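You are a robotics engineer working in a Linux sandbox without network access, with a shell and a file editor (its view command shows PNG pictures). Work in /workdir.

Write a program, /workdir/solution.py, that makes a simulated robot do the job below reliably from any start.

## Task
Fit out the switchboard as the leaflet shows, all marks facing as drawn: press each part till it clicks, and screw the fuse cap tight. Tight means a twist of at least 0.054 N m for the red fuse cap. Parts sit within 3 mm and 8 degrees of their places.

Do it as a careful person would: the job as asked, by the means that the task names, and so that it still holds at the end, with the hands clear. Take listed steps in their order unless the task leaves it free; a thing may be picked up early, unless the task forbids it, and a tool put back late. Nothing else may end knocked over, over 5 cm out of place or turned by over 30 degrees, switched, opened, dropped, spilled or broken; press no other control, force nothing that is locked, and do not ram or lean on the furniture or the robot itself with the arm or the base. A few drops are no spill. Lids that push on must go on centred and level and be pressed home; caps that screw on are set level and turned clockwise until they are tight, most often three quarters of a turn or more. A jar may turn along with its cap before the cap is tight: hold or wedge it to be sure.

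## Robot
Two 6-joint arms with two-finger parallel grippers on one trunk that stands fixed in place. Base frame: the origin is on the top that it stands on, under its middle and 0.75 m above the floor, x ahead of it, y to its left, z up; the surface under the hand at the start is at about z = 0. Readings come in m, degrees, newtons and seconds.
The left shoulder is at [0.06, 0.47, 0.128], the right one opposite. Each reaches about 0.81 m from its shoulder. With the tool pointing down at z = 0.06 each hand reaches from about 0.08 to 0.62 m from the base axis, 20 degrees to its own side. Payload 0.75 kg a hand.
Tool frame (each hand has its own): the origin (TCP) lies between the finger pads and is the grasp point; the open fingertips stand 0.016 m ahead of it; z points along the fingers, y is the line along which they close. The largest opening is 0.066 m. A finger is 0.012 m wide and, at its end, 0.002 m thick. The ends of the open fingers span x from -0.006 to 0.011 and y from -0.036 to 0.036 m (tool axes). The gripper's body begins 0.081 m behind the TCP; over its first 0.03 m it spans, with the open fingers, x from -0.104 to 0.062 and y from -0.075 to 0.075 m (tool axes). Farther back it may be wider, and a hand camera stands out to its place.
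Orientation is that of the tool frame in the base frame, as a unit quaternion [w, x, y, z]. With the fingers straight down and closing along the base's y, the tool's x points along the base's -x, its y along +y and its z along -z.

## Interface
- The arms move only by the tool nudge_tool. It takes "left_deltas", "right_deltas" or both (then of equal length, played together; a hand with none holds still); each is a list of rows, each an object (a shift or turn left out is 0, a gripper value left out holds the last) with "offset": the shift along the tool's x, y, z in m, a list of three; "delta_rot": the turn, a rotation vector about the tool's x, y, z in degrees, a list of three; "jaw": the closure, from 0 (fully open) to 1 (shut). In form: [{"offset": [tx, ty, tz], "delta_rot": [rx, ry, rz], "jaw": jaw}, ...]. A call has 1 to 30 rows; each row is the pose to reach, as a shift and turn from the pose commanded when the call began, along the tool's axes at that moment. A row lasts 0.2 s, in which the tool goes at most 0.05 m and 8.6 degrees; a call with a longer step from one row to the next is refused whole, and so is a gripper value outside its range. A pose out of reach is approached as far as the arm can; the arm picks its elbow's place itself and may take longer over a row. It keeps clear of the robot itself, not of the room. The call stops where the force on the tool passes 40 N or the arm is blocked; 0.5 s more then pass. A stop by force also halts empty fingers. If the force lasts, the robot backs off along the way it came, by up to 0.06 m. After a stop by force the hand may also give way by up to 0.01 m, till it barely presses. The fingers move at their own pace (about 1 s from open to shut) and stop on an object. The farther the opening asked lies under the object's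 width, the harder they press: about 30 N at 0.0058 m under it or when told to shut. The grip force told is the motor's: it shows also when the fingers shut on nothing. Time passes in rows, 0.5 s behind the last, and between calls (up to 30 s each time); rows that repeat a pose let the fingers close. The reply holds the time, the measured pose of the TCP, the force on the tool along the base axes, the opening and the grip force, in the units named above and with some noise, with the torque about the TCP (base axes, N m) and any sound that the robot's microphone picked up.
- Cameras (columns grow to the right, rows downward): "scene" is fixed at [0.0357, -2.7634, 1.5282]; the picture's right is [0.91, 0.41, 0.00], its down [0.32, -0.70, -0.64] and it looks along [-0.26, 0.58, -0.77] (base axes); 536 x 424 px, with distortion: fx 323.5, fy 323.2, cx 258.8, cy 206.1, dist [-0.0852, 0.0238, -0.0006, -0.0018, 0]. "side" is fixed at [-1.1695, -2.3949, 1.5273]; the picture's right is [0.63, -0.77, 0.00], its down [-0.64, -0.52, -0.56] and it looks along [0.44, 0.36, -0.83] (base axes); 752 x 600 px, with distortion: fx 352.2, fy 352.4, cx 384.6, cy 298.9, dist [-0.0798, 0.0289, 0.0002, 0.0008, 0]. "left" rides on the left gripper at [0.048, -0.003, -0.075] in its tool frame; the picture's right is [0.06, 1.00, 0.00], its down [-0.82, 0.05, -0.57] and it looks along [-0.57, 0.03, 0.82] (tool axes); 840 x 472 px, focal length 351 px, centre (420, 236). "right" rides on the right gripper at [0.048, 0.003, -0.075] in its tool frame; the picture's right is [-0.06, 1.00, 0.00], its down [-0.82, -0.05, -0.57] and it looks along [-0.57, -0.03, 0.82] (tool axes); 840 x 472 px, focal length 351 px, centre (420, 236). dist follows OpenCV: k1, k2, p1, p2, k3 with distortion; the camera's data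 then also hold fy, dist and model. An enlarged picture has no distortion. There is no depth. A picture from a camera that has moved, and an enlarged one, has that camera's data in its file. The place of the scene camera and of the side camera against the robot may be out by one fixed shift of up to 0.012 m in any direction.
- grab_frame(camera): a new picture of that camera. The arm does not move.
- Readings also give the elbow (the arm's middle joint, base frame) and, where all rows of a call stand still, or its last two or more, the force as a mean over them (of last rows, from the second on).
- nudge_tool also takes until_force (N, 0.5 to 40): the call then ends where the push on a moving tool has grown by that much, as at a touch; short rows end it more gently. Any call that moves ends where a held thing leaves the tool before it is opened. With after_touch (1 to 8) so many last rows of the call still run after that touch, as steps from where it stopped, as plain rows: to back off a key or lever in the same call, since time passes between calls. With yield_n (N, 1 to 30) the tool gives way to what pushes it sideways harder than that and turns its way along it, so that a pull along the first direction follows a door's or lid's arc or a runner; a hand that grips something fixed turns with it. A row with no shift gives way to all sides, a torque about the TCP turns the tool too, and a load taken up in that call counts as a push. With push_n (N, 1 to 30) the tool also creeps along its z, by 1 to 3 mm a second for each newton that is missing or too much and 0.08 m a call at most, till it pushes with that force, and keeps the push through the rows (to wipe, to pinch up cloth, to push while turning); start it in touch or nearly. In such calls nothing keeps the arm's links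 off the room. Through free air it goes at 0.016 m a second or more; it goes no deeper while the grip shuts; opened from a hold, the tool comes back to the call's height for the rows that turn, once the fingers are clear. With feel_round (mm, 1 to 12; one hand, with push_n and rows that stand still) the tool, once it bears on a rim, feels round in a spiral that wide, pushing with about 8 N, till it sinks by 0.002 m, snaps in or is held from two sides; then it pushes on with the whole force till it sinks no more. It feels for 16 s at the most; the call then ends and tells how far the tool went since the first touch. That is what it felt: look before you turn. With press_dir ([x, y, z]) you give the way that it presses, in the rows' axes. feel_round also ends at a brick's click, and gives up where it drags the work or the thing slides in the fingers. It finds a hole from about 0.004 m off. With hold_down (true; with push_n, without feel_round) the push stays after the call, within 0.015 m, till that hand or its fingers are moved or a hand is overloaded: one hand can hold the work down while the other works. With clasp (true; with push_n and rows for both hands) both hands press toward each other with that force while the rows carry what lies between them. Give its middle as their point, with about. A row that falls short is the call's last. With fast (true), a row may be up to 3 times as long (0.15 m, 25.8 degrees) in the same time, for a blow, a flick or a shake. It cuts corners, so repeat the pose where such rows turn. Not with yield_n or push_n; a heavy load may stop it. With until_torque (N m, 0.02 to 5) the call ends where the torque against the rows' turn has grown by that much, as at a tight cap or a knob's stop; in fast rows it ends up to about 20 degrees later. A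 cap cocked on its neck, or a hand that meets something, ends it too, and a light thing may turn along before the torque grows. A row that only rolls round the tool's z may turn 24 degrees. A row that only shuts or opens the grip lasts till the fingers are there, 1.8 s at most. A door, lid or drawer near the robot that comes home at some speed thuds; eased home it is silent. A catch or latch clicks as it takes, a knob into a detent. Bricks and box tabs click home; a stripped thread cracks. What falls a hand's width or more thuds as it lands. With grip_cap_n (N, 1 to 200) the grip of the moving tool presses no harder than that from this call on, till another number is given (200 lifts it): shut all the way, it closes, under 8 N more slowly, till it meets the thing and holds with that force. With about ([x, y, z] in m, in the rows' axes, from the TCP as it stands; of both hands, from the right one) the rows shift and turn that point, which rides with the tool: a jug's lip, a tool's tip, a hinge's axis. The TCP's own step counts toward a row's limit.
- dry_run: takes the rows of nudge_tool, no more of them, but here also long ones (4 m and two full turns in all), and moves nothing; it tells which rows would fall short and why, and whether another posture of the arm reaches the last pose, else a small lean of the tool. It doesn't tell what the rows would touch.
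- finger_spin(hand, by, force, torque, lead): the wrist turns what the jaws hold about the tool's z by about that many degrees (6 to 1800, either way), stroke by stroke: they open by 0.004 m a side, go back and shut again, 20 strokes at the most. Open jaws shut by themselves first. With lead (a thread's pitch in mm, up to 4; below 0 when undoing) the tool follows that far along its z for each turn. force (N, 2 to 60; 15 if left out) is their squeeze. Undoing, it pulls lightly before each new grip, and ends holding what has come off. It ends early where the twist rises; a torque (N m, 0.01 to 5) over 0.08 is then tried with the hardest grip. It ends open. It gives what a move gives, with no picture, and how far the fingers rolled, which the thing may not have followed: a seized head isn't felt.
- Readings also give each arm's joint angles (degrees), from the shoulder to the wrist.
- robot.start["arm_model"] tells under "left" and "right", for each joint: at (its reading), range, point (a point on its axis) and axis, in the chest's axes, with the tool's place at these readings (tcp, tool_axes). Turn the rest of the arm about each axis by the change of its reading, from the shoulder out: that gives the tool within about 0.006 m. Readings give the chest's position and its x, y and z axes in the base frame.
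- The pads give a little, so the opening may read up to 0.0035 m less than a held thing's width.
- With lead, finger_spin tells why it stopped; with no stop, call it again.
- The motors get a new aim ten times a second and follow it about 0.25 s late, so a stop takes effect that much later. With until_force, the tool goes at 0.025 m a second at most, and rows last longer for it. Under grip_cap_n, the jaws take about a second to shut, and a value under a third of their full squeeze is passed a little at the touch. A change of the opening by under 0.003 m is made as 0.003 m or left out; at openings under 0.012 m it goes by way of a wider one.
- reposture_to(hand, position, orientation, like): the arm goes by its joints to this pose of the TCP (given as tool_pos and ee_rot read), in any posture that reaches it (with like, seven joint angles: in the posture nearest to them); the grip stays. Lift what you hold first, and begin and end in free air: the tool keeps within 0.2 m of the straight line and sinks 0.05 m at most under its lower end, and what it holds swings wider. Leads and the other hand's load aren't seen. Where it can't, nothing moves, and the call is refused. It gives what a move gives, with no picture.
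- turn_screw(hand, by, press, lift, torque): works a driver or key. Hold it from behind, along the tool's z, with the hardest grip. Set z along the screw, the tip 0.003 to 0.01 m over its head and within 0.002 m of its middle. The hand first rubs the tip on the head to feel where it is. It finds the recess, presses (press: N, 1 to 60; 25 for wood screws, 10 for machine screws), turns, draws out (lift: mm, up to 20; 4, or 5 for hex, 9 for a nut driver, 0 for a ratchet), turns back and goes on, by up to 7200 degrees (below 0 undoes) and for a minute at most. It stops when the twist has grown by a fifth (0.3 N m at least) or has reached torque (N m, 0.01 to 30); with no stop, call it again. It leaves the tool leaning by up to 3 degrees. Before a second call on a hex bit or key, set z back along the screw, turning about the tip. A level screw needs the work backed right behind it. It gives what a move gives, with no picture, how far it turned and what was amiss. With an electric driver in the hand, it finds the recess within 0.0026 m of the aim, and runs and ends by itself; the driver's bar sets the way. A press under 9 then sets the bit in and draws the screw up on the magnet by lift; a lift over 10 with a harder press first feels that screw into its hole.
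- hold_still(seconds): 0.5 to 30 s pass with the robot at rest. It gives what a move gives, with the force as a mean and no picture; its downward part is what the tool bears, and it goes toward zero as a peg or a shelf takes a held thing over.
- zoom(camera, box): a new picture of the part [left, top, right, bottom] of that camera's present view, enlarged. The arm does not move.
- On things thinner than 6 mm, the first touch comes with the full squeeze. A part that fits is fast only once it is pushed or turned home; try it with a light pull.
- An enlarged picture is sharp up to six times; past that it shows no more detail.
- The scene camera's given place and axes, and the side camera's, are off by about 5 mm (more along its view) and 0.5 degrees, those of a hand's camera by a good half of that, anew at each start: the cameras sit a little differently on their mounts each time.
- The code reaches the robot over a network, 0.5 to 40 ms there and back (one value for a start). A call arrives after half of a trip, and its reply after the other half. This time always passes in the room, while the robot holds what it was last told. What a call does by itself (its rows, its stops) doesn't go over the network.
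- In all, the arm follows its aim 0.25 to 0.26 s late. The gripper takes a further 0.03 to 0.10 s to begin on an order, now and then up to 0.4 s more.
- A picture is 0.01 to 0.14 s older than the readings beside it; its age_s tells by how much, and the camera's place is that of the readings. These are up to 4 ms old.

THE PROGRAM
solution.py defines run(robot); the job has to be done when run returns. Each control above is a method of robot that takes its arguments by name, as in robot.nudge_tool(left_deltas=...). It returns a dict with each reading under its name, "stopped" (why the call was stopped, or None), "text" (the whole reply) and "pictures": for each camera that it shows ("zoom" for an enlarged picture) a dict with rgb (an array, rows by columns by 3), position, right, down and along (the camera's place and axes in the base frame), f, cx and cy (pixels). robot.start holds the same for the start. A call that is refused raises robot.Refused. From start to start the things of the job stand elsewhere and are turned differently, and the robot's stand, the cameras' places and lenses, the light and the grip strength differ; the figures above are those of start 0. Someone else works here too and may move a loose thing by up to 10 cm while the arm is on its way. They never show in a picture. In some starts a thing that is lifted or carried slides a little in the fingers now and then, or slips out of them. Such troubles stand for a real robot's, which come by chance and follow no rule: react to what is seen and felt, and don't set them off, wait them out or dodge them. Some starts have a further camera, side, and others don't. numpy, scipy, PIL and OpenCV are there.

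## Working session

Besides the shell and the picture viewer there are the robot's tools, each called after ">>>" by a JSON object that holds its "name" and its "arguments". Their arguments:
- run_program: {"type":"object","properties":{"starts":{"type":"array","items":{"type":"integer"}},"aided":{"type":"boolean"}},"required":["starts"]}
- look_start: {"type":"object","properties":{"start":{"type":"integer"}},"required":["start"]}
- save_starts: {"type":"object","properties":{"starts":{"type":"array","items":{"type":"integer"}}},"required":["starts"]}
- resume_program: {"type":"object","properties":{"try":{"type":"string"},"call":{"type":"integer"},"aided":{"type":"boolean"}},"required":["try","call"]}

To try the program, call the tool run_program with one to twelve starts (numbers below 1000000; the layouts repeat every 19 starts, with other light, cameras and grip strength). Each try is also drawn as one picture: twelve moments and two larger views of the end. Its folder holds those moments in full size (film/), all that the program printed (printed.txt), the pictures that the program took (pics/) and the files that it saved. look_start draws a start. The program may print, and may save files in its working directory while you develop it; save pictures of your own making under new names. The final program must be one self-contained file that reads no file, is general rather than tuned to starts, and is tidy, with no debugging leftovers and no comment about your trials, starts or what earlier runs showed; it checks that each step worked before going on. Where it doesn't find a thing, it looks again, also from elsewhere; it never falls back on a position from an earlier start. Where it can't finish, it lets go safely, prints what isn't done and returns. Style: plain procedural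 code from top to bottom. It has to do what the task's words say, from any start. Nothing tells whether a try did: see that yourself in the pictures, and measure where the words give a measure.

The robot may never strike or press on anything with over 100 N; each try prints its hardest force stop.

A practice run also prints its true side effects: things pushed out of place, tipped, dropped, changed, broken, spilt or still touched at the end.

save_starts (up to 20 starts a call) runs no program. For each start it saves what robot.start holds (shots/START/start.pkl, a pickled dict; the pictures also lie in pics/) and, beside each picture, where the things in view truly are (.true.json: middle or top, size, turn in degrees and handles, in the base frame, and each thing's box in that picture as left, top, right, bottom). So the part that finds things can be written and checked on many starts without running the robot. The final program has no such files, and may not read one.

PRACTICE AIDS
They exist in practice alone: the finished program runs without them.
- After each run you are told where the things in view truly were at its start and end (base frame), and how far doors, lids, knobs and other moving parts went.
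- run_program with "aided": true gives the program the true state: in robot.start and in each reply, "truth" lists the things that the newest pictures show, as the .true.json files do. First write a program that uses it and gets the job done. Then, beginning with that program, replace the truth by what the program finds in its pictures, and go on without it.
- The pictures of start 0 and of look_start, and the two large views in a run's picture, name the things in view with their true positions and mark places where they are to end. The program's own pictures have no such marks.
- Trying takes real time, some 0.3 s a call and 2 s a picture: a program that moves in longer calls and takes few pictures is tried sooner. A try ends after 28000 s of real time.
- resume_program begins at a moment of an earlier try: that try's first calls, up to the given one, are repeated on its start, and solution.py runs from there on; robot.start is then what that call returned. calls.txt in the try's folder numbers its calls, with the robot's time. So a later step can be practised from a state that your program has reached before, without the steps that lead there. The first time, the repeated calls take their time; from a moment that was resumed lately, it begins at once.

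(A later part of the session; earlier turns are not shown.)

```bash
cd /workdir && cat src/4* src/5*
```

```text
# ---------------------------------------------------------------- pictures

FINGER = np.array([  # height along the tool, span in x, inner and outer face
    [16.5, -2, 8.3, 0, 1.5], [0, -10, 11.5, 1.5, 8], [-16, -17, 14.5, 2.7, 17], [-34, -24.5, 18, 4, 25.5],
    [-47, -33, 27, 4.5, 29], [-58, -33, 27, 4.5, 30]])


def project(view, points):
    """Pixels of points given in the camera's frame."""
    return points[..., :2] / np.maximum(points[..., 2:], 1.0) * view.focal + view.centre


def pixels_of(view, points):
    return project(view, apply(inverse(view.pose), points))


def point_at(view, uv, z):
    """Where the line of sight of a pixel meets the height z."""
    ray = view.pose[:3, :3] @ np.r_[(uv - view.centre) / view.focal, 1]
    return view.pose[:3, 3] + ray * (z - view.pose[2, 3]) / ray[2]


def sample(image, uv):
    flat = uv.astype(np.float32).reshape(len(uv), -1, 2)
    values = cv2.remap(image, flat, None, cv2.INTER_LINEAR, borderMode=cv2.BORDER_REPLICATE)
    return values.reshape(uv.shape[:-1] + image.shape[2:])


def is_free(view, uv):
    """Which pixels lie in the picture and are not covered by a finger."""
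    inside = ((uv > 3) & (uv < np.array(view.free.shape[::-1]) - 4)).all(-1)
    u, v = np.moveaxis(np.where(inside[..., None], uv, 0).astype(int), -1, 0)
    return inside & (view.free[v, u] > 0)


def make_view(arm, picture):
    image = np.float32(np.minimum(picture["rgb"] * arm.balance, 255 * arm.balance.min()))
    view = Record(image=cv2.GaussianBlur(image, (0, 0), 0.7), free=np.ones(image.shape[:2], np.uint8),
                  focal=picture["f"], centre=np.array([picture["cx"], picture["cy"]]) - 0.5,
                  pose=tool_pose(arm) @ arm.mount)
    for side in (-1, 1):
        corners = [[x, side * (arm.width / 2 + y), z + 1] for z, x0, x1, y0, y1 in FINGER
                   for x in (x0 - 1, x1 + 1) for y in (y0 - 1.5, y1 + 2.5)]
        outline = project(view, apply(inverse(arm.mount), np.array(corners)))
        cv2.fillConvexPoly(view.free, cv2.convexHull(outline.astype(np.int32)), 0)
    return view


def photograph(arm, point=None, span=None):
    """A picture of the hand camera: all of it, or an enlargement that spans so many mm round a point.

    The wrist may have crept since the last readings; the camera's axes tell how far."""
    if span:
        seen = apply(inverse(tool_pose(arm) @ arm.mount), point[None])[0]
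        half = arm.size / 2 * np.clip(span * arm.focal / seen[2] / arm.size[1], 1 / 6, 0.95)
        middle = np.clip(project(arm, seen), half, arm.size - half)
        frame = np.r_[middle - half, middle + half].astype(int).tolist()
        picture = job.robot.zoom(camera=arm.name, box=frame)["pictures"]["zoom"]
    else:
        picture = job.robot.grab_frame(camera=arm.name)["pictures"][arm.name]
    arm.creeps.append(difference(inverse(arm.reading) @ camera_pose(picture), arm.nominal_mount)[3:])
    creep = np.r_[0, 0, 0, arm.creeps[-1] - np.median(arm.creeps, 0)]
    arm.q = solve_links(arm, arm.reading @ moved(shift(z=-HAND), creep) @ shift(z=HAND), FULL_REACH)
    return make_view(arm, picture)


# ---------------------------------------------------------------- fitting shapes to edges

def ray_spans(hull, start, ray, shrink=0.0):
    """Where rays enter and leave a convex solid, in ray lengths."""
    height = start @ hull[:, :3].T - hull[:, 3] + shrink
    rate = ray @ hull[:, :3].T + 1e-12
    t = -height / rate
    return np.where(rate < 0, t, -1e9).max(-1), np.where(rate > 0, t, 1e9).min(-1)


def visible_edges(shape, eye):
    """Edge points of a shape that an eye in the shape's frame sees, and their directions."""
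    sight = unit(eye - shape.points)
    a, b = (sight * shape.normal1).sum(1), (sight * shape.normal2).sum(1)
    i = np.flatnonzero(np.where(shape.smooth, a * b < 0, np.maximum(a, b) > 0.02))
    for solid in shape.solids:
        enter, leave = ray_spans(solid.hull, shape.points[i], eye - shape.points[i], 0.2)
        i = i[np.maximum(enter, 0) >= np.minimum(leave, 1)]
    corner = shape.normal1[i] + shape.normal2[i]
    outward = unit(np.cross(shape.along[i], sight[i]))
    outward *= np.sign((outward * corner).sum(1))[:, None]
    rounded = np.where((a * b < 0)[i, None], outward, unit(corner)) - corner
    return shape.points[i] + shape.fillet[i, None] * rounded, shape.along[i]


def edge_pixels(view, shape, T):
    """Visible edge points with their pixels and the unit normals of the edges in the picture."""
    C = inverse(view.pose) @ T
    points, along = visible_edges(shape, inverse(C)[:3, 3])
    uv = project(view, apply(C, points))
    tangent = unit(project(view, apply(C, points + 0.1 * along)) - uv)
    return points, uv, tangent[:, ::-1] * [-1, 1]


def find_edges(view, shape, T, reach):
    """The four strongest steps in the picture across each expected edge point."""
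    points, uv, normal = edge_pixels(view, shape, T)
    keep = is_free(view, uv)
    if keep.sum() < 12:
        return None
    points, uv, normal = points[keep], uv[keep], normal[keep]
    across = np.arange(-int(reach) - 2, int(reach) + 3)
    line = uv[:, None] + across[:, None] * normal[:, None]
    profile = sum(sample(view.image, line + k * normal[:, None, ::-1] * [1, -1]) for k in (-1.5, 0, 1.5)) / 3
    slope = np.sqrt(((profile[:, 2:] - profile[:, :-2]) ** 2).mean(2))
    left, middle, right = slope[:, :-2], slope[:, 1:-1], slope[:, 2:]
    peak = np.where((middle >= left) & (middle > right), middle, 0)
    best = np.argsort(-peak, 1)[:, :4]
    place = across[2:-2] + 0.5 * (left - right) / np.minimum(left - 2 * middle + right, -1e-6)
    contrast = np.take_along_axis(peak / (profile[:, 2:-2].mean(2) + 25), best, 1)
    return Record(points=points, uv=uv, normal=normal, place=np.take_along_axis(place, best, 1),
                  weight=contrast ** 2 / (contrast ** 2 + 0.06 ** 2))


def match_edges(view, edges, T, spread):
    """Distance of each edge point to its best step, its weight, and how it changes with the pose."""
    world = apply(T, edges.points)
    seen = apply(inverse(view.pose), world)
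    miss = edges.place - ((project(view, seen) - edges.uv) * edges.normal).sum(1)[:, None]
    weight = edges.weight / (1 + (miss / spread) ** 2) ** 2
    best = np.arange(len(miss)), weight.argmax(1)
    slope = np.c_[edges.normal, -(edges.normal * seen[:, :2]).sum(1) / seen[:, 2]]
    slope = slope * view.focal / seen[:, 2:] @ view.pose[:3, :3].T
    return miss[best], weight[best], np.c_[slope, np.radians(np.cross(world - T[:3, 3], slope))]


def fit(views, shape, T, reaches=(8, 4, 2.5), doubt=(20,) * 6):
    """Pulls a pose onto the edges of the pictures. Gives the pose, the share of edges found, and its certainty."""
    guess, prior = T, np.diag(1 / np.square(doubt))
    for reach in reaches:
        found = [(view, find_edges(view, shape, T, 1.5 * reach)) for view in views]
        found = [(view, edges) for view, edges in found if edges]
        if not found:
            return guess, 0.0, prior
        for spread in reach * np.array([1, 0.7, 0.5, 0.5]):
            miss, weight, slope = map(np.concatenate, zip(*[match_edges(v, e, T, spread) for v, e in found]))
            weighted = slope.T * weight / spread ** 2
            certainty = weighted @ slope + prior
            T = moved(T, np.linalg.solve(certainty, weighted @ miss - prior @ difference(T, guess)))
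    return T, weight.mean(), certainty


def reduced(view, scale, middle, half):
    """A smaller copy of the part of a picture round a pixel, with its edge strength in twelve directions."""
    size = (2 * np.multiply(half, scale)).astype(int).tolist()
    warp = np.c_[np.eye(2) * scale, (half - middle) * scale]
    image = cv2.warpAffine(cv2.GaussianBlur(view.image, (0, 0), 0.45 / scale), warp, size,
                           borderMode=cv2.BORDER_REPLICATE)
    free = cv2.warpAffine(view.free, warp, size, flags=cv2.INTER_NEAREST)
    level = np.log(image + 25)
    gx, gy = cv2.Sobel(level, cv2.CV_32F, 1, 0) / 4, cv2.Sobel(level, cv2.CV_32F, 0, 1) / 4
    xx, xy, yy = (gx * gx).mean(2), (gx * gy).mean(2), (gy * gy).mean(2)
    strength, twice = (xx + yy) / (xx + yy + 0.06 ** 2) * free, np.arctan2(2 * xy, xx - yy)
    maps = np.array([cv2.GaussianBlur(strength * np.maximum(np.cos(twice - k * np.pi / 6), 0) ** 3, (0, 0), 0.8)
                     for k in range(12)])
    return Record(image=image, free=free, pose=view.pose, focal=view.focal * scale, centre=warp @ np.r_[view.centre, 1],
                  strength=strength, edges=(maps - maps.mean(0)) * free, gains=None)


def render(view, shape, T):
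    """Rows, columns and paints of the pixels that a shape covers; its solids are stacked along z."""
    C = inverse(view.pose) @ T
    eye_height = inverse(C)[2, 3]
    canvas = np.zeros(view.free.shape, np.uint8)
    for solid in sorted(shape.solids, key=lambda s: -abs(s.level - eye_height)):
        outline = np.clip(16 * project(view, apply(C, solid.corners)), -1e5, 1e5).astype(np.int32)
        cv2.fillConvexPoly(canvas, cv2.convexHull(outline), 1 + list(PAINTS).index(solid.paint), shift=4)
    v, u = np.nonzero(canvas)
    return v, u, canvas[v, u] - 1


def slide(view, shape, poses, reach):
    """Slides each pose over a reduced picture. Gives the poses at their best places, best first."""
    r = int(reach)
    maps = view.edges if view.gains is None else np.concatenate([view.edges, view.gains * 6])
    windows = np.lib.stride_tricks.sliding_window_view(np.pad(maps, ((0, 0), (2 * r, 2 * r), (2 * r, 2 * r))),
                                                       (2 * r + 1, 2 * r + 1), (1, 2))
    results = []
    for T in poses:
        _, uv, normal = edge_pixels(view, shape, T)
        direction = np.round(np.arctan2(normal[:, 1], normal[:, 0]) * 12 / np.pi).astype(int) % 12
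        at = np.round(uv).astype(int) + r
        ok = ((at >= 0) & (at < windows.shape[2:0:-1])).all(1)
        total = windows[direction[ok], at[ok, 1], at[ok, 0]].sum(0)
        if view.gains is not None:
            v, u, paint = render(view, shape, T)
            some = (v % 4 == 0) & (u % 4 == 0)
            total += windows[12 + paint[some], v[some] + r, u[some] + r].sum(0)
        step = np.array(np.unravel_index(total.argmax(), total.shape))[::-1] - r
        middle = apply(T, shape.middle[None])[0]
        target = point_at(view, pixels_of(view, middle[None])[0] + step, middle[2])
        results.append((total.max(), shift(*target - middle) @ T))
    return [T for _, T in sorted(results, key=lambda result: -result[0])]


# ---------------------------------------------------------------- keeping clear

def box(x, y, z, pose=np.eye(4)):
    """An obstacle from its spans along the axes of a pose."""
    low, high = np.array([x, y, z], float).T
    T, half = pose @ shift(*(low + high) / 2), (high - low) / 2
    return Record(to_box=inverse(T), half=half, middle=T[:3, 3], extent=abs(T[:3, :3]) @ half)


TABLE = box((-900, 900), (-900, 900), (-100, 0))
BOARD = box((-130, 180), (-440, 440), (-20, BOARD_TOP))
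BOARD_FACE = box((-126, 176), (-436, 436), (BOARD_TOP - 0.1, BOARD_TOP))
CASE_BOX = box((-80, 80), (-118, 118), (0, CASE_TOP))
CLEATS = [box((-30, 30), (-133, 133), (0, 28)), box((-94, 94), (45, 95), (0, 28)), box((-94, 94), (-95, -45), (0, 28))]
LEAFLET = box((0, 200), (-250, 245), (-5, 305), shift(x=188) @ rot(Y, 26))
FIXTURES = [TABLE, BOARD, CASE_BOX, LEAFLET] + CLEATS


def hand_points(width):
    """Points on the hand in the tool's frame, each with the room it wants beyond itself."""
    points = []
    for z in (16.5, 12, 7, 1, -6, -14, -24, -35, -47, -60, -72):
        x0, x1, y0, y1 = (np.interp(-z, -FINGER[:, 0], column) for column in FINGER[:, 1:].T)
        points += [[x, side * (width / 2 + y), z, max(0, (7 - z) * 0.07)]
                   for x in (x0, (x0 + x1) / 2, x1) for y in (y0, y1) for side in (-1, 1)]
    points += [[x, y, z, 8] for x in (-25, 18) for y in range(-75, 76, 15) for z in (-77, -98)]
    points += [[x, y, z, 9] for x, z in ((-38, -88), (44, -75), (59, -80), (-116, -120), (-106, -98), (-94, -96),
                                         (-75, -106), (-78, -138)) for y in (-18, 0, 18)]
    points += [[0, 0, z, 52] for z in (-140, -170, -200)]
    return np.array(points, float)


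def distance_to(obstacles, points, room=0.0, far=40.0):
    """Least signed distance of each set of points to the obstacles, up to far."""
    flat = points.reshape(-1, 3)
    room = np.broadcast_to(room, points.shape[:-1]).ravel()
    least = np.full(len(flat), far)
    for b in obstacles:
        near = np.flatnonzero(flat[:, 2] - room < b.middle[2] + b.extent[2] + far)
        near = near[(abs(flat[near, :2] - b.middle[:2]) < b.extent[:2] + far + room[near, None]).all(1)]
        out = abs(apply(b.to_box, flat[near])) - b.half
        gap = length(np.maximum(out, 0)) + np.minimum(out.max(1), 0) - room[near]
        least[near] = np.minimum(least[near], gap)
    return least.reshape(points.shape[:-1]).min(-1)


def boxes_of(part):
    """The larger solids of a part as obstacles."""
    return [box(*np.c_[s.corners.min(0), s.corners.max(0)], part.pose)
            for s in KINDS[part.name].shape.solids if s.z1 - s.z0 > 1]


def obstacles(but=None):
    """Fixtures, the robot's own mast and stands, and all parts that are not in a hand."""
    base = job.arms[0].base
    stands = [box((-55, 55), (-55, 55), (-10, 120), base),
              box((-22, 22), (-22, 22), (0, 700), base @ shift(z=90) @ rot(Y, -14))]
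    for arm in job.arms:
        for turn in (0, 45):
            foot = arm.base @ shift(*arm.shoulder[:2]) @ rot(Z, turn)
            stands += [box((-104, 104), (-44, 44), (-10, 22), foot), box((-44, 44), (-104, 104), (-10, 22), foot),
                       box((-58, 58), (-58, 58), (-10, 150), foot)]
    lying = [part for part in job.parts if all(part is not arm.held for arm in job.arms)]
    supports = job.supports + [b for part in lying for b in support_of(part)]
    return FIXTURES + stands + supports + [b for part in lying if part is not but for b in boxes_of(part)]


def clearance(arm, q, width, things, far=40.0):
    """Room round hand and forearm at each of the joint angles."""
    upper, fore, _, tool = links(arm, q + arm.offset)
    hand = hand_points(width)
    forearm = apply(arm.base @ fore, np.outer([100, 150, 200, 250, 300], UP))
    upper_arm = box((-45, 45), (-45, 45), (0, UPPER_ARM))
    return np.min([distance_to(things, apply(arm.base @ tool, hand[:, :3]), hand[:, 3], far),
                   distance_to([upper_arm], apply(inverse(upper) @ tool, hand[:, :3]), hand[:, 3], far),
                   distance_to(things, forearm, 45, far)], 0)


# ---------------------------------------------------------------- moving

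HOME = np.array([0, -25, 95, 0, 95, 0.0])


def is_home(arm):
    return abs(arm.q - HOME).max() < 10


def holds(arm):
    return arm.held is not None and arm.width > arm.grip / 2


def arch(arm, q, width):
    """A path by the joints that rises high enough over everything."""
    things, s = obstacles(), np.linspace(0, 1, 31)[:, None]
    straight = arm.q + (q - arm.q) * s
    best = None
    for lift, fold in ((0, 0), (6, 0), (12, 6), (20, 5), (20, 20), (32, 15), (32, 35), (45, 45)):
        path = straight + np.sin(np.pi * s) ** 0.7 * [0, -lift, fold, 0, 0, 0] if lift else straight
        room = clearance(arm, path, width, things)
        if arm.held:
            load = apply(tool_pose(arm, path) @ arm.in_hand, KINDS[arm.held.name].shape.corners)
            room = np.minimum(room, distance_to(things, load))
        wanted = np.minimum(25, np.minimum(room[0] + 60 * s[:, 0], room[-1] + 60 * s[::-1, 0]) - 3)
        lack = (wanted - room).max() + 100 * (not in_range(path[1:-1]).all() and lift > 0)
        if best is None or lack < best[0]:
            best = lack, path
        if lack <= 0:
            break
    return best[1]


def travel(arm, q, width=None):
    """Goes to joint angles, after parking the other arm if it may be in the way. Tells whether it got there."""
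    if np.isnan(q).any():
        return False
    for other in job.arms:
        if other is not arm and arm.side * q[0] < -1 and not is_home(other):
            travel(other, HOME)
    for attempt in range(3):
        ran = follow(arm, arch(arm, q, max(arm.width, width or 0)), width=width)
        if arm.held and not holds(arm):
            return False
        if ran and abs(arm.q - q).max() < 4:
            return True
        note("   !! travel fell short", arm.q - q)
        arm.command = None
        move_straight(arm, shift(z=30) @ tool_pose(arm))
    return False


def move_straight(arm, T, speed=80.0, width=None):
    start = tool_pose(arm)
    path = joints_for(arm, np.array([moved(start, difference(T, start) * s) for s in np.linspace(0, 1, 12)]))
    if np.isnan(path).any() or abs(np.diff(path, axis=0)).max() > 40:
        return False
    return follow(arm, path, speed, width)


def settle(arm, T, tolerance=0.7):
    """Nudges the joints over their friction until the tool stands at a pose."""
    goal = joints_for(arm, T)
    if np.isnan(goal).any() or arm.command is None or length(difference(T, tool_pose(arm))) > 10:
        return
    aim = goal - sag(arm, goal)
    for attempt in range(7):
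        miss = difference(T @ GRIP_POINT, tool_pose(arm) @ GRIP_POINT)
        if length(miss[:3] * [1, 1, 0.5]) < tolerance and length(miss[3:]) < 1.5 or arm.force[2] > 7:
            break
        lack = goal - arm.q
        aim = aim + 0.3 * lack
        push = aim + FRICTION * np.tanh(lack / 0.12)
        if not send(arm, np.array([push, push, aim])):
            break


def view_joints(arm, point, distance, tilts=(0, 15, 30), room=20):
    """Postures from which the camera sees a point between the fingers, and their lines of sight."""
    heading, tilt, spin = grid(np.arange(0, 360, 45), tilts, np.arange(0, 360, 30))
    line = rot(Y, -20)[:3, 2]
    T = shift(*point) @ rot(Z, heading) @ rot(Y, tilt) @ rot(Z, spin - heading) @ DOWN
    T = T @ shift(*-(arm.mount[:3, 3] + distance * line))
    q = joints_for(arm, T)
    ok = in_range(q) & (abs(q[:, 3]) < 100)
    ok[ok] = clearance(arm, q[ok], OPEN, obstacles()) > room
    return q[ok], T[ok, :3, :3] @ line


def effort(arm, q):
    """Roughly the seconds it takes to get to the joint angles."""
    turn = abs(q - arm.q)
    other = any(o is not arm and not is_home(o) for o in job.arms)
    return np.maximum(turn.max(-1), turn[..., 3:].sum(-1) * 0.7) / 36 + 3 * other


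# ---------------------------------------------------------------- calibration

CALIBRATION_DOUBT = np.array([4, 3, 3, 4, 4, 4, 40, 80, 8, 0.5, 0.5, 3, 3, 3, 0.3, 0.3, 0.3])
CASE_GREY = np.array([146, 150, 154])
CASE_STRIP = np.transpose(grid(np.arange(-14.0, 15, 4), np.arange(-95.0, 96, 5), [0]))


def solve_calibration(arm):
    """Fits the arm's errors to its sights of the case. Drops the oldest or worst while they contradict each other."""
    while arm.sights:
        q, seen, weights = map(np.array, zip(*arm.sights))

        def misfit(p):
            set_calibration(arm, p)
            miss = difference(tool_pose(arm, q) @ arm.mount @ seen, CASE)
            return np.r_[(weights @ miss[..., None]).ravel(), p / CALIBRATION_DOUBT]

        p = least_squares(misfit, np.zeros(17), x_scale=CALIBRATION_DOUBT).x
        worst = abs(misfit(p)[:-17]).reshape(-1, 6).max(1)
        if worst.max() < 8 and abs(p / CALIBRATION_DOUBT).max() < 4:
            return
        note("   !! sight dropped", worst, p)
        del arm.sights[worst.argmax() if len(worst) > 3 else 0]
    set_calibration(arm, np.zeros(17))


def find_case(view, reach):
    """The case within about reach mm of where it should be. Its slots look alike, so each is tried for each."""
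    turn, rise, y = grid([-12, -6, 0, 6, 12], [-20, 0, 20], np.linspace(-reach, reach, 3))
    half = np.array(view.free.shape[::-1]) / 2
    guesses = slide(reduced(view, 0.25, half, half), CASE_SHAPE, CASE @ shift(y=y, z=rise) @ rot(Z, turn), 20)[:3]
    for count in (4, 1, 0):
        best = max((fit([view], CASE_SHAPE, T, (12, 8, 4, 2.5)) for T in guesses), key=lambda f: f[1])
        guesses = best[0] @ shift(y=22.6 * np.arange(-count, count + 1))
    return best


def calibrate(arm):
    """Pictures of the case from well spread postures give the arm's errors, its place and its camera's colour cast."""
    visited, greys = [], []
    for attempt in range(24):
        known = len(arm.sights)
        if known >= 9:
            gains = CASE_GREY / np.median(greys, 0)
            arm.balance = gains / gains.mean()
            return True
        point = CASE[:3, 3] + [0, 30 * arm.side + (not known) * 50 * (0, 1, -1)[attempt % 3], 0]
        q, line = view_joints(arm, point, 270 if known < 2 else 210, (0, 20, 40), 38 if known < 3 else 25)
        slant = angle_between(line, -UP)
        if known:
            novelty = np.min([length((q - v) * [2, 2, 2, 1.5, 1.5, 0.6]) for v in visited], 0)
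            cost = 12 * effort(arm, q) - np.minimum(novelty, 25 + 25 * known) + 1000 * (slant > 40)
        else:
            cost = slant + 0.2 * abs(q[:, 5]) + 0.2 * abs(q[:, 3])
        visited.append(q[cost.argmin()])
        travel(arm, visited[-1], OPEN)
        view = photograph(arm)
        T, share, certainty = find_case(view, 70 if known < 3 else 20)
        note("sight", difference(T, CASE), share, view=view, shape=CASE_SHAPE, T=T)
        if share > 0.6:
            spread = 4 * np.linalg.inv(certainty) + np.diag([0.2, 0.2, 0.2, 0.08, 0.08, 0.08]) ** 2
            arm.sights.append((arm.q, inverse(view.pose) @ T, np.linalg.cholesky(np.linalg.inv(spread)).T))
            solve_calibration(arm)
            uv = pixels_of(view, apply(T, CASE_STRIP))
            greys += list(sample(view.image, uv)[is_free(view, uv)])
    return False
```

```bash
cd /workdir && cat src/6*
```

```text
# ---------------------------------------------------------------- recognising parts

def likeness(colours, paint):
    """How well colours fit a paint, from 0 to 1. Glare washes the glossy paints out toward white."""
    a, b, width, dim, bright = PAINTS[paint]
    chroma, level = -np.diff(np.log(colours + 8), axis=-1), colours.mean(-1)

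    def nearness(start, end, spread):
        way, span = chroma - start, np.subtract(end, start)
        off = way - np.clip(way @ span / (span @ span), 0, 1)[..., None] * span
        return np.exp(-0.5 * (off ** 2).sum(-1) / spread ** 2)

    shade = np.maximum(0, np.maximum(dim - level, level - bright)) / 40
    match = nearness(a, b, width) * (0.15 + 0.85 * np.exp(-0.5 * shade ** 2))
    if paint in GLOSSY:
        pale = np.multiply(a, 0.2) + [0.02, 0.04]
        match = np.maximum(match, 0.5 * nearness(pale, a, 0.04) * np.clip((colours.max(-1) - 170) / 50, 0, 1))
    return match


def crosses(b, eye, rays, grow=0.0):
    """Which rays from the eye meet an obstacle that is grown by so much."""
    hull = np.c_[np.vstack([np.eye(3), -np.eye(3)]), np.tile(b.half + grow, 2)]
    enter, leave = ray_spans(hull, apply(b.to_box, eye[None])[0], rays @ b.to_box[:3, :3].T)
    return np.maximum(enter, 0) < leave


def pixel_rays(view):
    u, v = np.meshgrid(*map(np.arange, view.free.shape[::-1]))
    return np.dstack([(np.dstack([u, v]) - view.centre) / view.focal, np.ones(u.shape)]) @ view.pose[:3, :3].T


def bare_likeness(view):
    """How well the pixels fit the bare table or board, or the case as far as it is built."""
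    eye, rays = view.pose[:3, 3], pixel_rays(view)
    grey = ~crosses(BOARD, eye, rays, -2) | crosses(CASE_BOX, eye, rays, 2)
    match = np.maximum(likeness(view.image, "wood") * crosses(BOARD, eye, rays, 3), likeness(view.image, "table") * grey)
    v, u, paints = render(view, job.built, job.case)
    for paint in np.unique(paints):
        pixels = v[paints == paint], u[paints == paint]
        match[pixels] = likeness(view.image[pixels], list(PAINTS)[paint])
    return match


def built_edges(view, spot):
    """Where the case and what is fitted show their own edges, which a loose part on top would hide."""
    spread = max(1.2, 0.8 * scale_at(view, job.case[:3, 3]))
    edges, shown = find_edges(view, job.built, job.case, 2 * spread), np.zeros(spot.free.shape, np.float32)
    if edges:
        uv = pixels_of(spot, apply(job.case, edges.points))
        weight, inside = match_edges(view, edges, job.case, spread)[1], is_free(spot, uv)
        np.add.at(shown, tuple(uv[inside].round().astype(int).T[::-1]), 4 * np.maximum(weight[inside] - 0.3, 0))
    return cv2.GaussianBlur(shown, (0, 0), 1.5)


def patch(view, point, radius):
    """The picture round a point, with what each paint gains there over the bare background."""
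    k = scale_at(view, point)
    spot = reduced(view, 1.3 / k, pixels_of(view, point[None])[0], np.full(2, radius * k))
    bare = np.log(bare_likeness(spot) + 0.12)
    spot.gains = np.float32([(np.log(likeness(spot.image, paint) + 0.02) - bare) * spot.free / 17 for paint in PAINTS])
    spot.gains -= built_edges(view, spot)
    return spot


def paint_evidence(spot, shape, T):
    v, u, paint = render(spot, shape, T)
    return spot.gains[paint, v, u].sum()


def scale_at(view, point):
    """Pixels per mm."""
    return view.focal / length(point - view.pose[:3, 3])


def edge_evidence(view, shape, T):
    """Edges found less edges missed, in mm, and the share found."""
    spread = max(1.2, 0.35 * scale_at(view, T[:3, 3]))
    edges = find_edges(view, shape, T, 2 * spread)
    if not edges:
        return 0.0, 0.0
    weight = match_edges(view, edges, T, spread)[1]
    return 1.5 * (weight - 0.3).sum(), weight.mean()


def evidence_for(view, spot, shape, T):
    return paint_evidence(spot, shape, T) + edge_evidence(view, shape, T)[0]


def fit_part(view, shape, T, coarse=2.0, flat=False):
    """Fits a part that lies flat on something, or one that is free to tilt."""
    k = scale_at(view, T[:3, 3])
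    reaches = [max(2.0, k * r) for r in (4, 2, 1, 0.5) if r <= coarse]
    return fit([view], shape, T, reaches, [5, 5, 0.2, 0.2, 0.2, 15] if flat else [5, 5, 2, 8, 8, 15])[0]


def ground_at(points):
    """Height of the fixed surface under points."""
    level = np.zeros(points.shape[:-1])
    for b in (BOARD, CASE_BOX):
        level[(abs(points[..., :2] - b.middle[:2]) < b.half[:2]).all(-1)] = b.middle[2] + b.half[2]
    return level


ANY_TURN = rot(Z, np.arange(0, 360, 15))
PATTERNS = [  # family, shape to search with, the paint that calls for it, its roll when it lies on its side
    ("narrow", make_shape(housing(NARROW, "white")), None, 84), ("wide", make_shape(housing(WIDE, "white")), None, 84),
    ("narrow", make_shape(housing(NARROW, "white") + [block(35, 17, 12, 14.2, "white", fillet=0.9)]), "red", 84),
    ("narrow", make_shape(housing(NARROW, "white") + [block(35, 17, 12, 14.2, "red", fillet=0.9)]), "red", 84),
    ("narrow", KINDS["charging port"].shape, "blue", 84), ("narrow", KINDS["bell push"].shape, "green", 84),
    ("narrow", KINDS["lamp"].shape, "orange", 84), ("narrow", KINDS["fuse holder"].shape, "black", 90),
    ("knob", make_shape([disc(28, 0, 16, "blue", fillet=0.8)]), "blue", 90),
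    ("cap", KINDS["fuse cap"].shape, "red", 90),
    ("link", KINDS["fuse link"].shape, None, 90), ("stand", KINDS["link in its stand"].shape, None, 0)]


def ways_to_lie(family, shape, side, eye, point):
    """Groups of poses on the line of sight to a point, each with whether the part then lies flat."""
    square = family in ("narrow", "wide")
    ring = point + np.c_[np.cos(np.arange(8) * np.pi / 4), np.sin(np.arange(8) * np.pi / 4), np.zeros(8)] * 22
    levels = np.unique(np.r_[ground_at(ring), CASE_TOP + np.array([8, 13] if ground_at(point) == CASE_TOP else [])])

    def poses(leans, level, rise=0):
        yaw, pitch, roll = np.array([(yaw, pitch, roll) for pitch, roll in leans for yaw in range(0, 360, 10)
                                     if yaw < (360 if square and (pitch or roll % 180) else 180)
                                     and (square or roll or not yaw)]).T
        T = rot(Z, yaw) @ rot(Y, pitch) @ rot(X, roll) @ shift(*-shape.middle)
        z = level + rise - apply(T, shape.corners)[..., 2].min(-1)
        return shift(*(eye + np.outer((z - eye[2]) / (point[2] - eye[2]), point - eye)).T) @ T

    if family in ("link", "stand"):
        return [(poses([(0, side)], level), True) for level in levels]
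    flat = [(0, 0), (0, side)] + [(0, 180)] * square
    leaning = [(0, 42), (0, 65), (0, 105), (0, 125), (17, 88), (-17, 88), (75, 0)] if square \
        else [(0, 33), (0, 62), (0, 118), (0, 147)]
    sunk = [CASE_TOP - depth for depth in (1, 8, 14) if levels[-1] > CASE_TOP]
    return [(poses([lean], level), True) for lean in flat for level in levels] + [(poses(leaning, levels[0]), False)] \
        + [(poses([(0, 0), (0, 18), (18, 0)][:2 + square], level), False) for level in sunk]


def variants(family):
    """The parts of a family, each in the ways round that its outline can't tell apart."""
    turns = {"narrow": rot(Z, [0, 180]), "wide": rot(Z, [0, 90, 180, 270]),
             "knob": [*ANY_TURN, *shift(z=16) @ rot(X, 180) @ ANY_TURN]}.get(family, [np.eye(4)])
    return [(name, turn) for name, kind in KINDS.items() if kind.family == family
            for turn in turns[:None if kind.marked else 1]]


def middle_of(part):
    return apply(part.pose, KINDS[part.name].shape.middle[None])[0]


def prejudice(known, name, T):
    """What earlier pictures of a part count against its being the named one at about a pose."""
    if not known:
        return 0.0
    alike = [doubt for other, turn, doubt in known.rivals
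             if other == name and length(difference(known.pose @ turn, T)[3:]) < 40]
    return 0.7 * min(min(alike, default=known.doubts.get(name, 0.0)), 250)


def weigh(view, spot, known, family, T, flat, trials=3):
    """Fits the likeliest parts of a family at about a pose. Gives them, the best first."""
    options = []
    for name, turn in variants(family):
        prior = prejudice(known, name, T @ turn)
        evidence = evidence_for(view, spot, KINDS[name].shape, T @ turn) - prior
        options.append(Record(name=name, pose=T @ turn, flat=flat, prior=prior, evidence=evidence))
    options.sort(key=lambda o: -o.evidence)
    if family == "knob":
        options = [options[0], next(o for o in options if o.pose[:3, 2] @ options[0].pose[:3, 2] < 0)]
    for option in options[:trials]:
        shape = KINDS[option.name].shape
        option.pose = fit_part(view, shape, option.pose, 1, flat)
        edges, option.share = edge_evidence(view, shape, option.pose)
        option.evidence = paint_evidence(spot, shape, option.pose) + edges - option.prior
    return sorted(options[:trials], key=lambda o: -o.evidence) + options[trials:]


def polish(view, spot, option):
    """A leaning part shows its tilt and distance only weakly, so its fit is tried again from other ones."""
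    shape, best = KINDS[option.name].shape, (option.evidence, option.pose)
    for attempt in range(3):
        face = best[1] @ shift(z=12)
        sight = unit(face[:3, 3] - view.pose[:3, 3])
        guesses = [face @ rot(axis, tilt) for axis in (X, Y) for tilt in (-12, 12)] \
            + [shift(*sight * way) @ face for way in (-6, 6)]
        poses = [fit_part(view, shape, T @ shift(z=-12)) for T in guesses]
        best = max([best] + [(evidence_for(view, spot, shape, T) - option.prior, T) for T in poses], key=lambda f: f[0])
    return best[1]


def unlikeliness(shape, T, flat):
    """Counts against a pose in which a part would lean, hover, or stick in something."""
    points = apply(T, shape.points)
    if (ground_at(points) == CASE_TOP).all() and T[2, 3] > CASE_TOP:
        return 0 if flat else 12
    gap = distance_to([TABLE, BOARD, CASE_BOX], points)
    on_step = np.ptp(ground_at(points)) > 0
    return min(60, 2 * gap ** 2) + (0 if flat else 12 if on_step else 40)


def cap_way_round(view, T, known):
    """The cap's pose with z toward its closed end, which lacks the dark hole."""
    eye = apply(inverse(T), view.pose[:3, 3][None])[0]
    end = 24 * UP * (eye[2] > 12)
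    if abs(unit(eye - end)[2]) > 0.18:
        rings = apply(T, end + ANY_TURN[:, :3, 0] * np.array([4.5, 7.9])[:, None, None])
        inner, outer = np.log(sample(view.image, pixels_of(view, rings)).mean(-1) + 5)
        right = (np.median(abs(outer - inner)) < 0.065) == (eye[2] > 12)
    else:
        right = not known or T[:3, 2] @ known.pose[:3, 2] > 0
    return T if right else T @ shift(z=24) @ rot(X, 180)


def recognise(view, point, reach=14, known=None):
    """The part that best explains the picture near a point, or None. A known part narrows the search."""
    spot = patch(view, point, 34 + reach)
    guesses = []

    def guess(family, shape, T, flat):
        T = fit_part(view, shape, T, 2, flat)
        return evidence_for(view, spot, shape, T) - unlikeliness(shape, T, flat), family, T, flat

    for family, shape, paint, side in PATTERNS:
        if known and family.replace("stand", "link") != KINDS[known.name].family:
            continue
        if not paint or (spot.gains[list(PAINTS).index(paint)] > 0.08).sum() >= 25:
            found = [guess(family, shape, T, flat)
                     for poses, flat in ways_to_lie(family, shape, side, view.pose[:3, 3], point)
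                     for T in slide(spot, shape, poses, 1.3 * reach)[:2 if flat else 5]]
            guesses += sorted(found, key=lambda f: -f[0])[:2]
    guesses.sort(key=lambda g: -g[0])
    guesses = [g for g in guesses[:4] if g[0] > guesses[0][0] - 120]
    if known:
        guesses.append(guess(KINDS[known.name].family, KINDS[known.name].shape, known.pose, known.flat))
    results = [weigh(view, spot, known, *g[1:]) for g in guesses]
    for leaning in sorted((r[0] for r in results if not r[0].flat), key=lambda o: -o.evidence)[:1]:
        results.append(weigh(view, spot, known, family_of(leaning), polish(view, spot, leaning), False))
    options = max(results, key=lambda r: r[0].evidence - unlikeliness(KINDS[r[0].name].shape, r[0].pose, r[0].flat))
    part = options[0]
    part.in_stand = part.name == "link in its stand"
    if part.in_stand:
        part.name = "fuse link"
    if part.name == "fuse cap":
        part.pose = cap_way_round(view, part.pose, known)
    part.rivals = [(o.name, inverse(part.pose) @ o.pose, max(0, part.evidence - o.evidence)) for o in options]
    part.doubts = {name: doubt for name, _, doubt in reversed(part.rivals)}
    least = 15 if part.name == "fuse link" or part.share > 0.6 else 45
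    return part if part.evidence > least and part.share > 0.33 else None


# ---------------------------------------------------------------- searching the bench

AREA = np.stack(np.meshgrid(np.arange(-260.0, 290, 2), np.arange(-610.0, 520, 2), 20.0, indexing="ij"), -1)[:, :, 0]


def look_at(point, distance, span=None, sight=-UP):
    """A picture of a point by the hand that gets there most easily, as near to a line of sight as it can."""
    options = []
    for arm in job.arms:
        q, line = view_joints(arm, point, distance, (0, 15, 30, 45))
        if len(q) and not arm.held:
            cost = effort(arm, q) + 0.15 * angle_between(line, sight) + (not span) * 6 * abs(tool_pose(arm, q)[:, 0, 1])
            options.append((cost.min() + 3 * (arm.side * (point[1] - arm.base[1, 3]) < -60), arm, q[cost.argmin()]))
    if not options:
        return None
    _, arm, q = min(options, key=lambda option: option[0])
    travel(arm, q, OPEN)
    return photograph(arm, point, span)


def clues(view):
    """Where a picture shows edges or colours that nothing known accounts for, and how far it can be trusted."""
    half = np.array(view.free.shape[::-1]) / 2
    small = reduced(view, 0.5, half, half)
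    eye, rays = view.pose[:3, 3], pixel_rays(small)
    open_ground = small.free > 0
    for b in obstacles():
        if b is not TABLE and b is not BOARD:
            open_ground &= ~crosses(b, eye, rays, 4)
    rim = crosses(BOARD, eye, rays, 4) & ~crosses(BOARD_FACE, eye, rays)
    odd = cv2.erode(np.float32(bare_likeness(small) < 0.2), np.ones((3, 3)))
    clue = np.maximum(odd, np.clip((small.strength - 0.7) / 0.15, 0, 1) * ~rim)
    uv = pixels_of(small, AREA)
    sight = eye - AREA
    trust = is_free(small, uv) * np.clip(unit(sight)[..., 2] - 0.6, 0, 1) * (length(sight) < 450)
    return sample(np.float32(clue * open_ground), uv) * trust, sample(np.float32(open_ground), uv) * trust


def clue_map(views):
    clue, trust = np.sum([clues(view) for view in views], 0)
    return cv2.morphologyEx(np.float32(clue / (trust + 0.03)), cv2.MORPH_CLOSE,
                            cv2.getStructuringElement(cv2.MORPH_ELLIPSE, (9, 9)))


def footprint(part, margin):
    """The cells of the area that a part covers."""
    corners = apply(part.pose, KINDS[part.name].shape.corners)[:, :2]
    cells = cv2.convexHull(((corners - AREA[0, 0, :2]) / 2)[:, ::-1].round().astype(np.int32))
    mask = cv2.fillConvexPoly(np.zeros(AREA.shape[:2], np.uint8), cells, 1)
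    return cv2.polylines(mask, [cells], True, 1, int(margin)) > 0


def family_of(part):
    return KINDS[part.name].family


def loose_parts():
    return [part for part in job.parts if part.seat is None]


def parts_near(point, reach):
    """The loose parts within reach of a point, the nearest first."""
    gaps = [(length((middle_of(part) - point)[:2]), i, part) for i, part in enumerate(loose_parts())]
    return [part for gap, _, part in sorted(gaps) if gap < reach]


def forget(parts):
    job.parts = [part for part in job.parts if all(part is not other for other in parts)]


def support_of(part):
    """What a part rests on, as obstacles: the cover's blocks or the link's stand."""
    if part.name == "cover" and part.pose[2, 3] < 40:
        return [box((-88, 88), (-118, 118), (-26, 0), part.pose)]
    return [box((-9, 9), (-9, 9), (-16, -4), part.pose)] if part.in_stand else []


def convincing(part, slack):
    least = {"wide": 0.65, "narrow": 0.55, "knob": 0.55}
    return part is not None and part.share > least.get(family_of(part), 0.45) - slack


def add_part(part):
    """Enters a part that was seen, in place of any that was thought to lie there."""
    forget([other for other in loose_parts() if length(middle_of(other) - middle_of(part)) < 14])
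    part.seat = None
    job.parts.append(part)


def locate_cover(views, known=None):
    """The cover where the pictures show it best, or None. The case has the same outline and is ruled out."""
    shape, guesses = KINDS["cover"].shape, []
    for view in views:
        half = np.array(view.free.shape[::-1]) / 2
        poses = shift(*point_at(view, half, 24)) @ rot(Z, np.arange(0, 180, 6))
        for T in slide(reduced(view, 0.2, half, half), shape, poses, 50)[:2]:
            T = fit([view], shape, T, (16, 8, 4))[0]
            guesses.append((edge_evidence(view, shape, T)[0] - 1e4 * (length(T[:2, 3]) < 100), T))
    best = max(guesses, key=lambda guess: guess[0])[1]
    fits = [fit(views, shape, best @ shift(x, y)) for x, y in ((0, 0), (0, 27), (0, -27), (18, 0), (-18, 0))]
    fits = [f for f in fits if length(f[0][:2, 3]) > 100] + ([fit(views, shape, known.pose)] if known else [])
    T, share, _ = max(fits, key=lambda f: f[1], default=(None, 0, None))
    return Record(name="cover", pose=T, in_stand=False, doubts={"cover": 0}, share=share) if share > 0.4 else None


def search(points, slack):
    """Looks over the bench at some points, then closely at every spot that is not accounted for.

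    Each search looks from a new side. The more slack, the fainter the clues and fits that count."""
    aside = rot(Z, 137 * job.searches)[:3, 0] * (job.searches > 0)
    job.searches += 1
    views = [view for view in (look_at(point + 30 * aside, 260) for point in points) if view]
    if not views:
        return
    cover = None if any(part.name == "cover" for part in job.parts) else locate_cover(views)
    if convincing(cover, slack):
        add_part(cover)
        note("found cover", cover.pose[:3, 3], cover.share)
    clue, last = clue_map(views), points[-1]
    for part in loose_parts():
        clue[footprint(part, 7)] = 0
    for attempt in range(40):
        heat = cv2.GaussianBlur(clue, (0, 0), 5)
        peaks = AREA[(heat >= cv2.dilate(heat, np.ones((11, 11)))) & (heat > max(0.15, 0.3 - slack / 2))]
        if not len(peaks):
            break
        last = peaks[length(peaks - last).argmin()]
        view = look_at(last, 160, 100, 0.3 * aside - UP)
        part = view and recognise(view, last, 18)
        note_seen("found" if convincing(part, slack) else "clue", last, view, part)
        if convincing(part, slack):
            add_part(part)
            clue[footprint(part, 9) | (length(AREA - last) < 8)] = 0
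        else:
            clue[length(AREA - last) < 22] = 0


def search_bench(slack):
    rows = enumerate((-480, -240, 0, 240))
    search([np.array([x, y, 20.0]) for k, y in rows for x in (-150, -30, 90, 200)[::(-1) ** k]], slack)


def search_case(name, near, slack):
    """Looks for a part on top of the case, outward from a point; at a hint of it, also from other sides."""
    known = Record(name=name, pose=job.case @ shift(z=2) @ job.steps[0][1], flat=False, rivals=[],
                   doubts={other: 100 * (other != name) for other in KINDS})
    points = np.transpose(grid(np.arange(-60.0, 61, 30), np.arange(-96.0, 97, 32), [CASE_TOP + 16]))
    for point in points[np.argsort(length(points - near))]:
        for look in range(5):
            view = look_at(point, 160, 110, 0.5 * (look > 0) * rot(Z, 90 * look)[:3, 0] - UP)
            seen = view and recognise(view, point, 18, known)
            note_seen("on case", point, view, seen)
            if not seen or seen.evidence < 35:
                break
            if convincing(seen, slack) and seen.name == name:
                add_part(seen)
                return
            point = np.r_[middle_of(seen)[:2], point[2]]


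def search_near(part, slack):
    """Forgets a part and its neighbours and looks there anew: on the bench and, if need be, on the case."""
    point, kin = middle_of(part), [family_of(other) for other in job.parts].count(family_of(part))
    note("search near", point)
    forget(parts_near(point, 45))
    search([np.r_[point[:2] + 60 * rot(Z, turn)[:2, 0], 20] for turn in (0, 120, 240)], slack + 0.05)
    if [family_of(other) for other in job.parts].count(family_of(part)) < kin and part.name != "cover" \
            and point[2] > CASE_TOP - 8 and distance_to([CASE_BOX], point[None] * [1, 1, 0]) < 30:
        search_case(part.name, point, slack)
```

```bash
cd /workdir && cat src/7*
```

```text
# ---------------------------------------------------------------- choosing grasps

def fan(contact, closing, leans, width, cost=0.0):
    """Grasps that close along the y axis of a frame and lean about it; lean 0 comes from its top."""
    return [(shift(*contact) @ closing @ rot(Y, lean) @ DOWN @ inverse(GRIP_POINT), width, cost, abs(lean))
            for lean in leans]


def make_grip(fans, turns, rests):
    """The grasps of a family, the turns that leave its outline the same, and the ways to set it down."""
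    poses, widths, costs, leans = map(np.array, zip(*sum(fans, [])))
    return Record(poses=poses, widths=widths, costs=costs, leans=leans, turns=np.array(turns), rests=np.array(rests))


ENDS, SIDES, FACES = rot(Z, 90), np.eye(4), rot(X, 90)
ALL_ROUND = range(-180, 180, 6)
FROM_BELOW = [lean for lean in ALL_ROUND if abs(lean) >= 114]
GRIPS = {
    "narrow": make_grip([fan((0, 0, 6.5), ENDS, ALL_ROUND, 45), fan((0, 0, -9), ENDS, FROM_BELOW, 36, 1),
                         fan((0, 0, 6.5), SIDES, range(-36, 37, 12), NARROW, 4),
                         fan((12, 0, 6), SIDES, range(42, 139, 12), NARROW, 4),
                         fan((-12, 0, 6), SIDES, range(-138, -41, 12), NARROW, 4),
                         fan((0, 0, -9), SIDES, range(-180, -140, 12), 19, 4),
                         fan((0, 0, -2), FACES, range(-180, 180, 15), 33, 8)],
                        rot(Z, [0, 180]), rot(X, [0, 84, -84, 180])),
    "wide": make_grip([fan((0, 0, 6.5), ENDS, ALL_ROUND, 45), fan((0, 0, -9), ENDS, FROM_BELOW, 39, 1)],
                      rot(Z, [0, 90, 180, 270]), rot(X, [0, 84, -84])),
    "knob": make_grip([fan((0, 0, 8), SIDES, ALL_ROUND, 28), fan((9, 0, 8), FACES, range(60, 121, 15), 16, 8)],
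                      ANY_TURN, rot(Y, [0, 90, -90])),
    "cap": make_grip([fan((0, 0, 13), SIDES, ALL_ROUND, 20), fan((0, 0, 12), FACES, range(60, 121, 15), 24, 6)],
                     ANY_TURN, rot(Y, [0, 90, -90])),
    "link": make_grip([fan((0, 0, 10), SIDES, range(-96, 97, 6), 6)],
                      [*ANY_TURN, *ANY_TURN @ rot(X, 180)], rot(Y, [90, -90])),
    "cover": make_grip([fan((0, 0, 8.5), ENDS, range(-12, 13, 6), 32)], rot(Z, [0, 180]), [np.eye(4)])}
STANDOFF, PLAY = 45.0, 14.0


def strain(arm, T):
    """What it costs to work at tool poses: their slant and an awkward posture; infinite out of reach."""
    q, behind, above = (joints_for(arm, P) for P in (T, T @ shift(z=-STANDOFF), shift(z=STANDOFF + 8) @ T))
    slant = angle_between(T[..., :3, 2], -UP)
    cost = (slant / 30) ** 2 + (np.maximum(slant - 48, 0) / 5) ** 2 + (np.maximum(52 - q[..., 2], 0) / 8) ** 2 \
        + (np.maximum(q[..., 2] - 135, 0) / 5) ** 2 + (np.maximum(35 - q[..., 4], 0) / 10) ** 2 \
        + (q[..., 3] / 90) ** 2 + (q[..., 5] / 170) ** 4
    return np.where(in_range(q) & in_range(behind) & in_range(above) & (slant < 64), cost, np.inf)


def crowding(room):
    return np.where(room > -3, np.maximum(3.0 - room, 0) ** 3 / 2, np.inf)


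def working_cost(arm, T, widths, things, plays=(PLAY, PLAY / 2)):
    """The strain at tool poses and the cost of coming close to things there; also how wide to open."""
    cost = strain(arm, T)
    widths = np.broadcast_to(widths, cost.shape)
    opening = widths.astype(float)
    for width in np.unique(widths[np.isfinite(cost)]):
        chosen = np.isfinite(cost) & (widths == width)
        q = joints_for(arm, T[chosen][:, None] @ shift(z=[0, -15, -STANDOFF]))
        costs = [crowding(clearance(arm, q, width + play, things, 4).min(-1)) + 5 * i for i, play in enumerate(plays)]
        cost[chosen] += np.min(costs, 0)
        opening[chosen] += np.array(plays)[np.argmin(costs, 0)]
    return cost, opening


def rest_poses(part):
    """Poses in which a part can be set down on free, level ground within easy reach."""
    shape, rests = KINDS[part.name].shape, GRIPS[family_of(part)].rests
    spots = np.c_[np.transpose(grid(np.arange(-230, 121, 15.0), np.arange(-400, 401, 15.0))), np.zeros(24 * 54)]
    spots[:, 2] = ground_at(spots)
    level = np.ptp(ground_at(spots[:, None] + 30 * rot(Z, np.arange(0, 360, 45))[:, :3, 0]), axis=1) == 0
    things = [b for b in obstacles(but=part) if b is not TABLE and b is not BOARD]
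    room = distance_to(things, spots[:, None] + 15 * UP, far=75)
    chosen = []
    for side in (-1, -1, 0, 0, 1, 1):
        ideal = job.arms[0].base[:3, 3] + [185 + 45 * abs(side), 210 * side, 0]
        cost = length(spots - ideal) + 4 * (75 - room) + 1e4 * (~level | (room < 40) | (spots[:, 2] > BOARD_TOP))
        chosen.append(spots[(cost + sum(1e3 * (length(spots - c) < 50) for c in chosen)).argmin()])
    lying = [shift(z=-apply(T, shape.corners)[:, 2].min()) @ T for T in rests @ shift(*-shape.middle)]
    return np.array([shift(*spot) @ rot(Z, yaw) @ T for spot in chosen for yaw in range(0, 360, 20) for T in lying])


def shunning(T):
    """What it costs to repeat a grasp that has failed."""
    return sum(15.0 * ((length(T[..., :3, 3] - failed[:3, 3]) < 15) & (T[..., :3, 2] @ failed[:3, 2] > 0.97)
                       & (abs(T[..., :3, 1] @ failed[:3, 1]) > 0.9)) for failed in job.failures)


def plan_move(part, goal):
    """The grasp to take a part with, and its next pose: the goal, or a rest from which a better grasp is had."""
    grip, things = GRIPS[family_of(part)], obstacles(but=part)
    grasps, rests, marked = grip.turns[:, None] @ grip.poses, rest_poses(part), KINDS[part.name].marked
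    upright = (grip.leans <= (54 if part.name == "fuse link" else 12)) & (grip.costs == 0)
    picking, opening = np.stack([working_cost(arm, part.pose @ grasps, grip.widths, things) for arm in job.arms], 1)
    picking += grip.costs + shunning(part.pose @ grasps)
    fitting = np.full(picking.shape, np.inf)
    seated = goal @ grasps[:, upright]
    fitting[..., upright] = (grip.leans[upright] / 8) ** 2 + 2 * np.array([
        np.maximum(working_cost(arm, seated, grip.widths[upright], things, [4])[0], strain(arm, shift(z=28) @ seated))
        for arm in job.arms])
    at_rest = rests[:, None] @ grip.poses
    resting = np.array([strain(arm, at_rest) for arm in job.arms]) + ground_cost(at_rest, rests, grip) + grip.costs
    finish, checked = fitting.min(1), set()
    direct = np.broadcast_to(fitting if marked else finish[:, None], fitting.shape)
    while True:
        holding = finish
        for step in range(3):
            onward = (resting + holding[:, None]).min((0, 2)) + 12
            holding = np.minimum(finish, (resting + onward[:, None]).min(1))
        relaying = resting + onward[:, None]
        total = picking + np.minimum(direct, relaying.min(1)[:, None])
        a, t, g = np.unravel_index(total.argmin(), total.shape)
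        if not np.isfinite(total[a, t, g]):
            return None
        move = Record(arm=job.arms[a], grasp=grasps[t, g], width=grip.widths[g], opening=opening[a, t, g],
                      origin=part.pose, final=direct[a, t, g] <= relaying[a, :, g].min())
        if move.final:
            move.target = goal if marked else goal @ grip.turns[fitting[a, :, g].argmin()] @ inverse(grip.turns[t])
            return move
        move.target, stops = rests[relaying[a, :, g].argmin()] @ inverse(grip.turns[t]), []
        while not stops or len(stops) < 8 and holding[a, g] < finish[a, g]:
            p = relaying[a, :, g].argmin()
            stops.append((a, p))
            a, g = np.unravel_index((resting[:, p] + holding).argmin(), holding.shape)
            stops.append((a, p))
        if checked.issuperset(stops):
            return move
        for a, p in set(stops) - checked:
            resting[a, p] = working_cost(job.arms[a], at_rest[p], grip.widths, things)[0] + grip.costs
        checked.update(stops)


def ground_cost(T, rests, grip):
    """What it costs to come close to the ground with each grasp at each rest."""
    count = len(grip.rests)
    hands = np.array([hand_points(min(width + PLAY, OPEN)) for width in grip.widths])
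    height = (apply(T[:count], hands[..., :3])[..., 2] - hands[..., 3]).min(-1) - ground_at(rests[:1, :3, 3])
    return np.tile(crowding(height), (len(rests) // count, 1))
```

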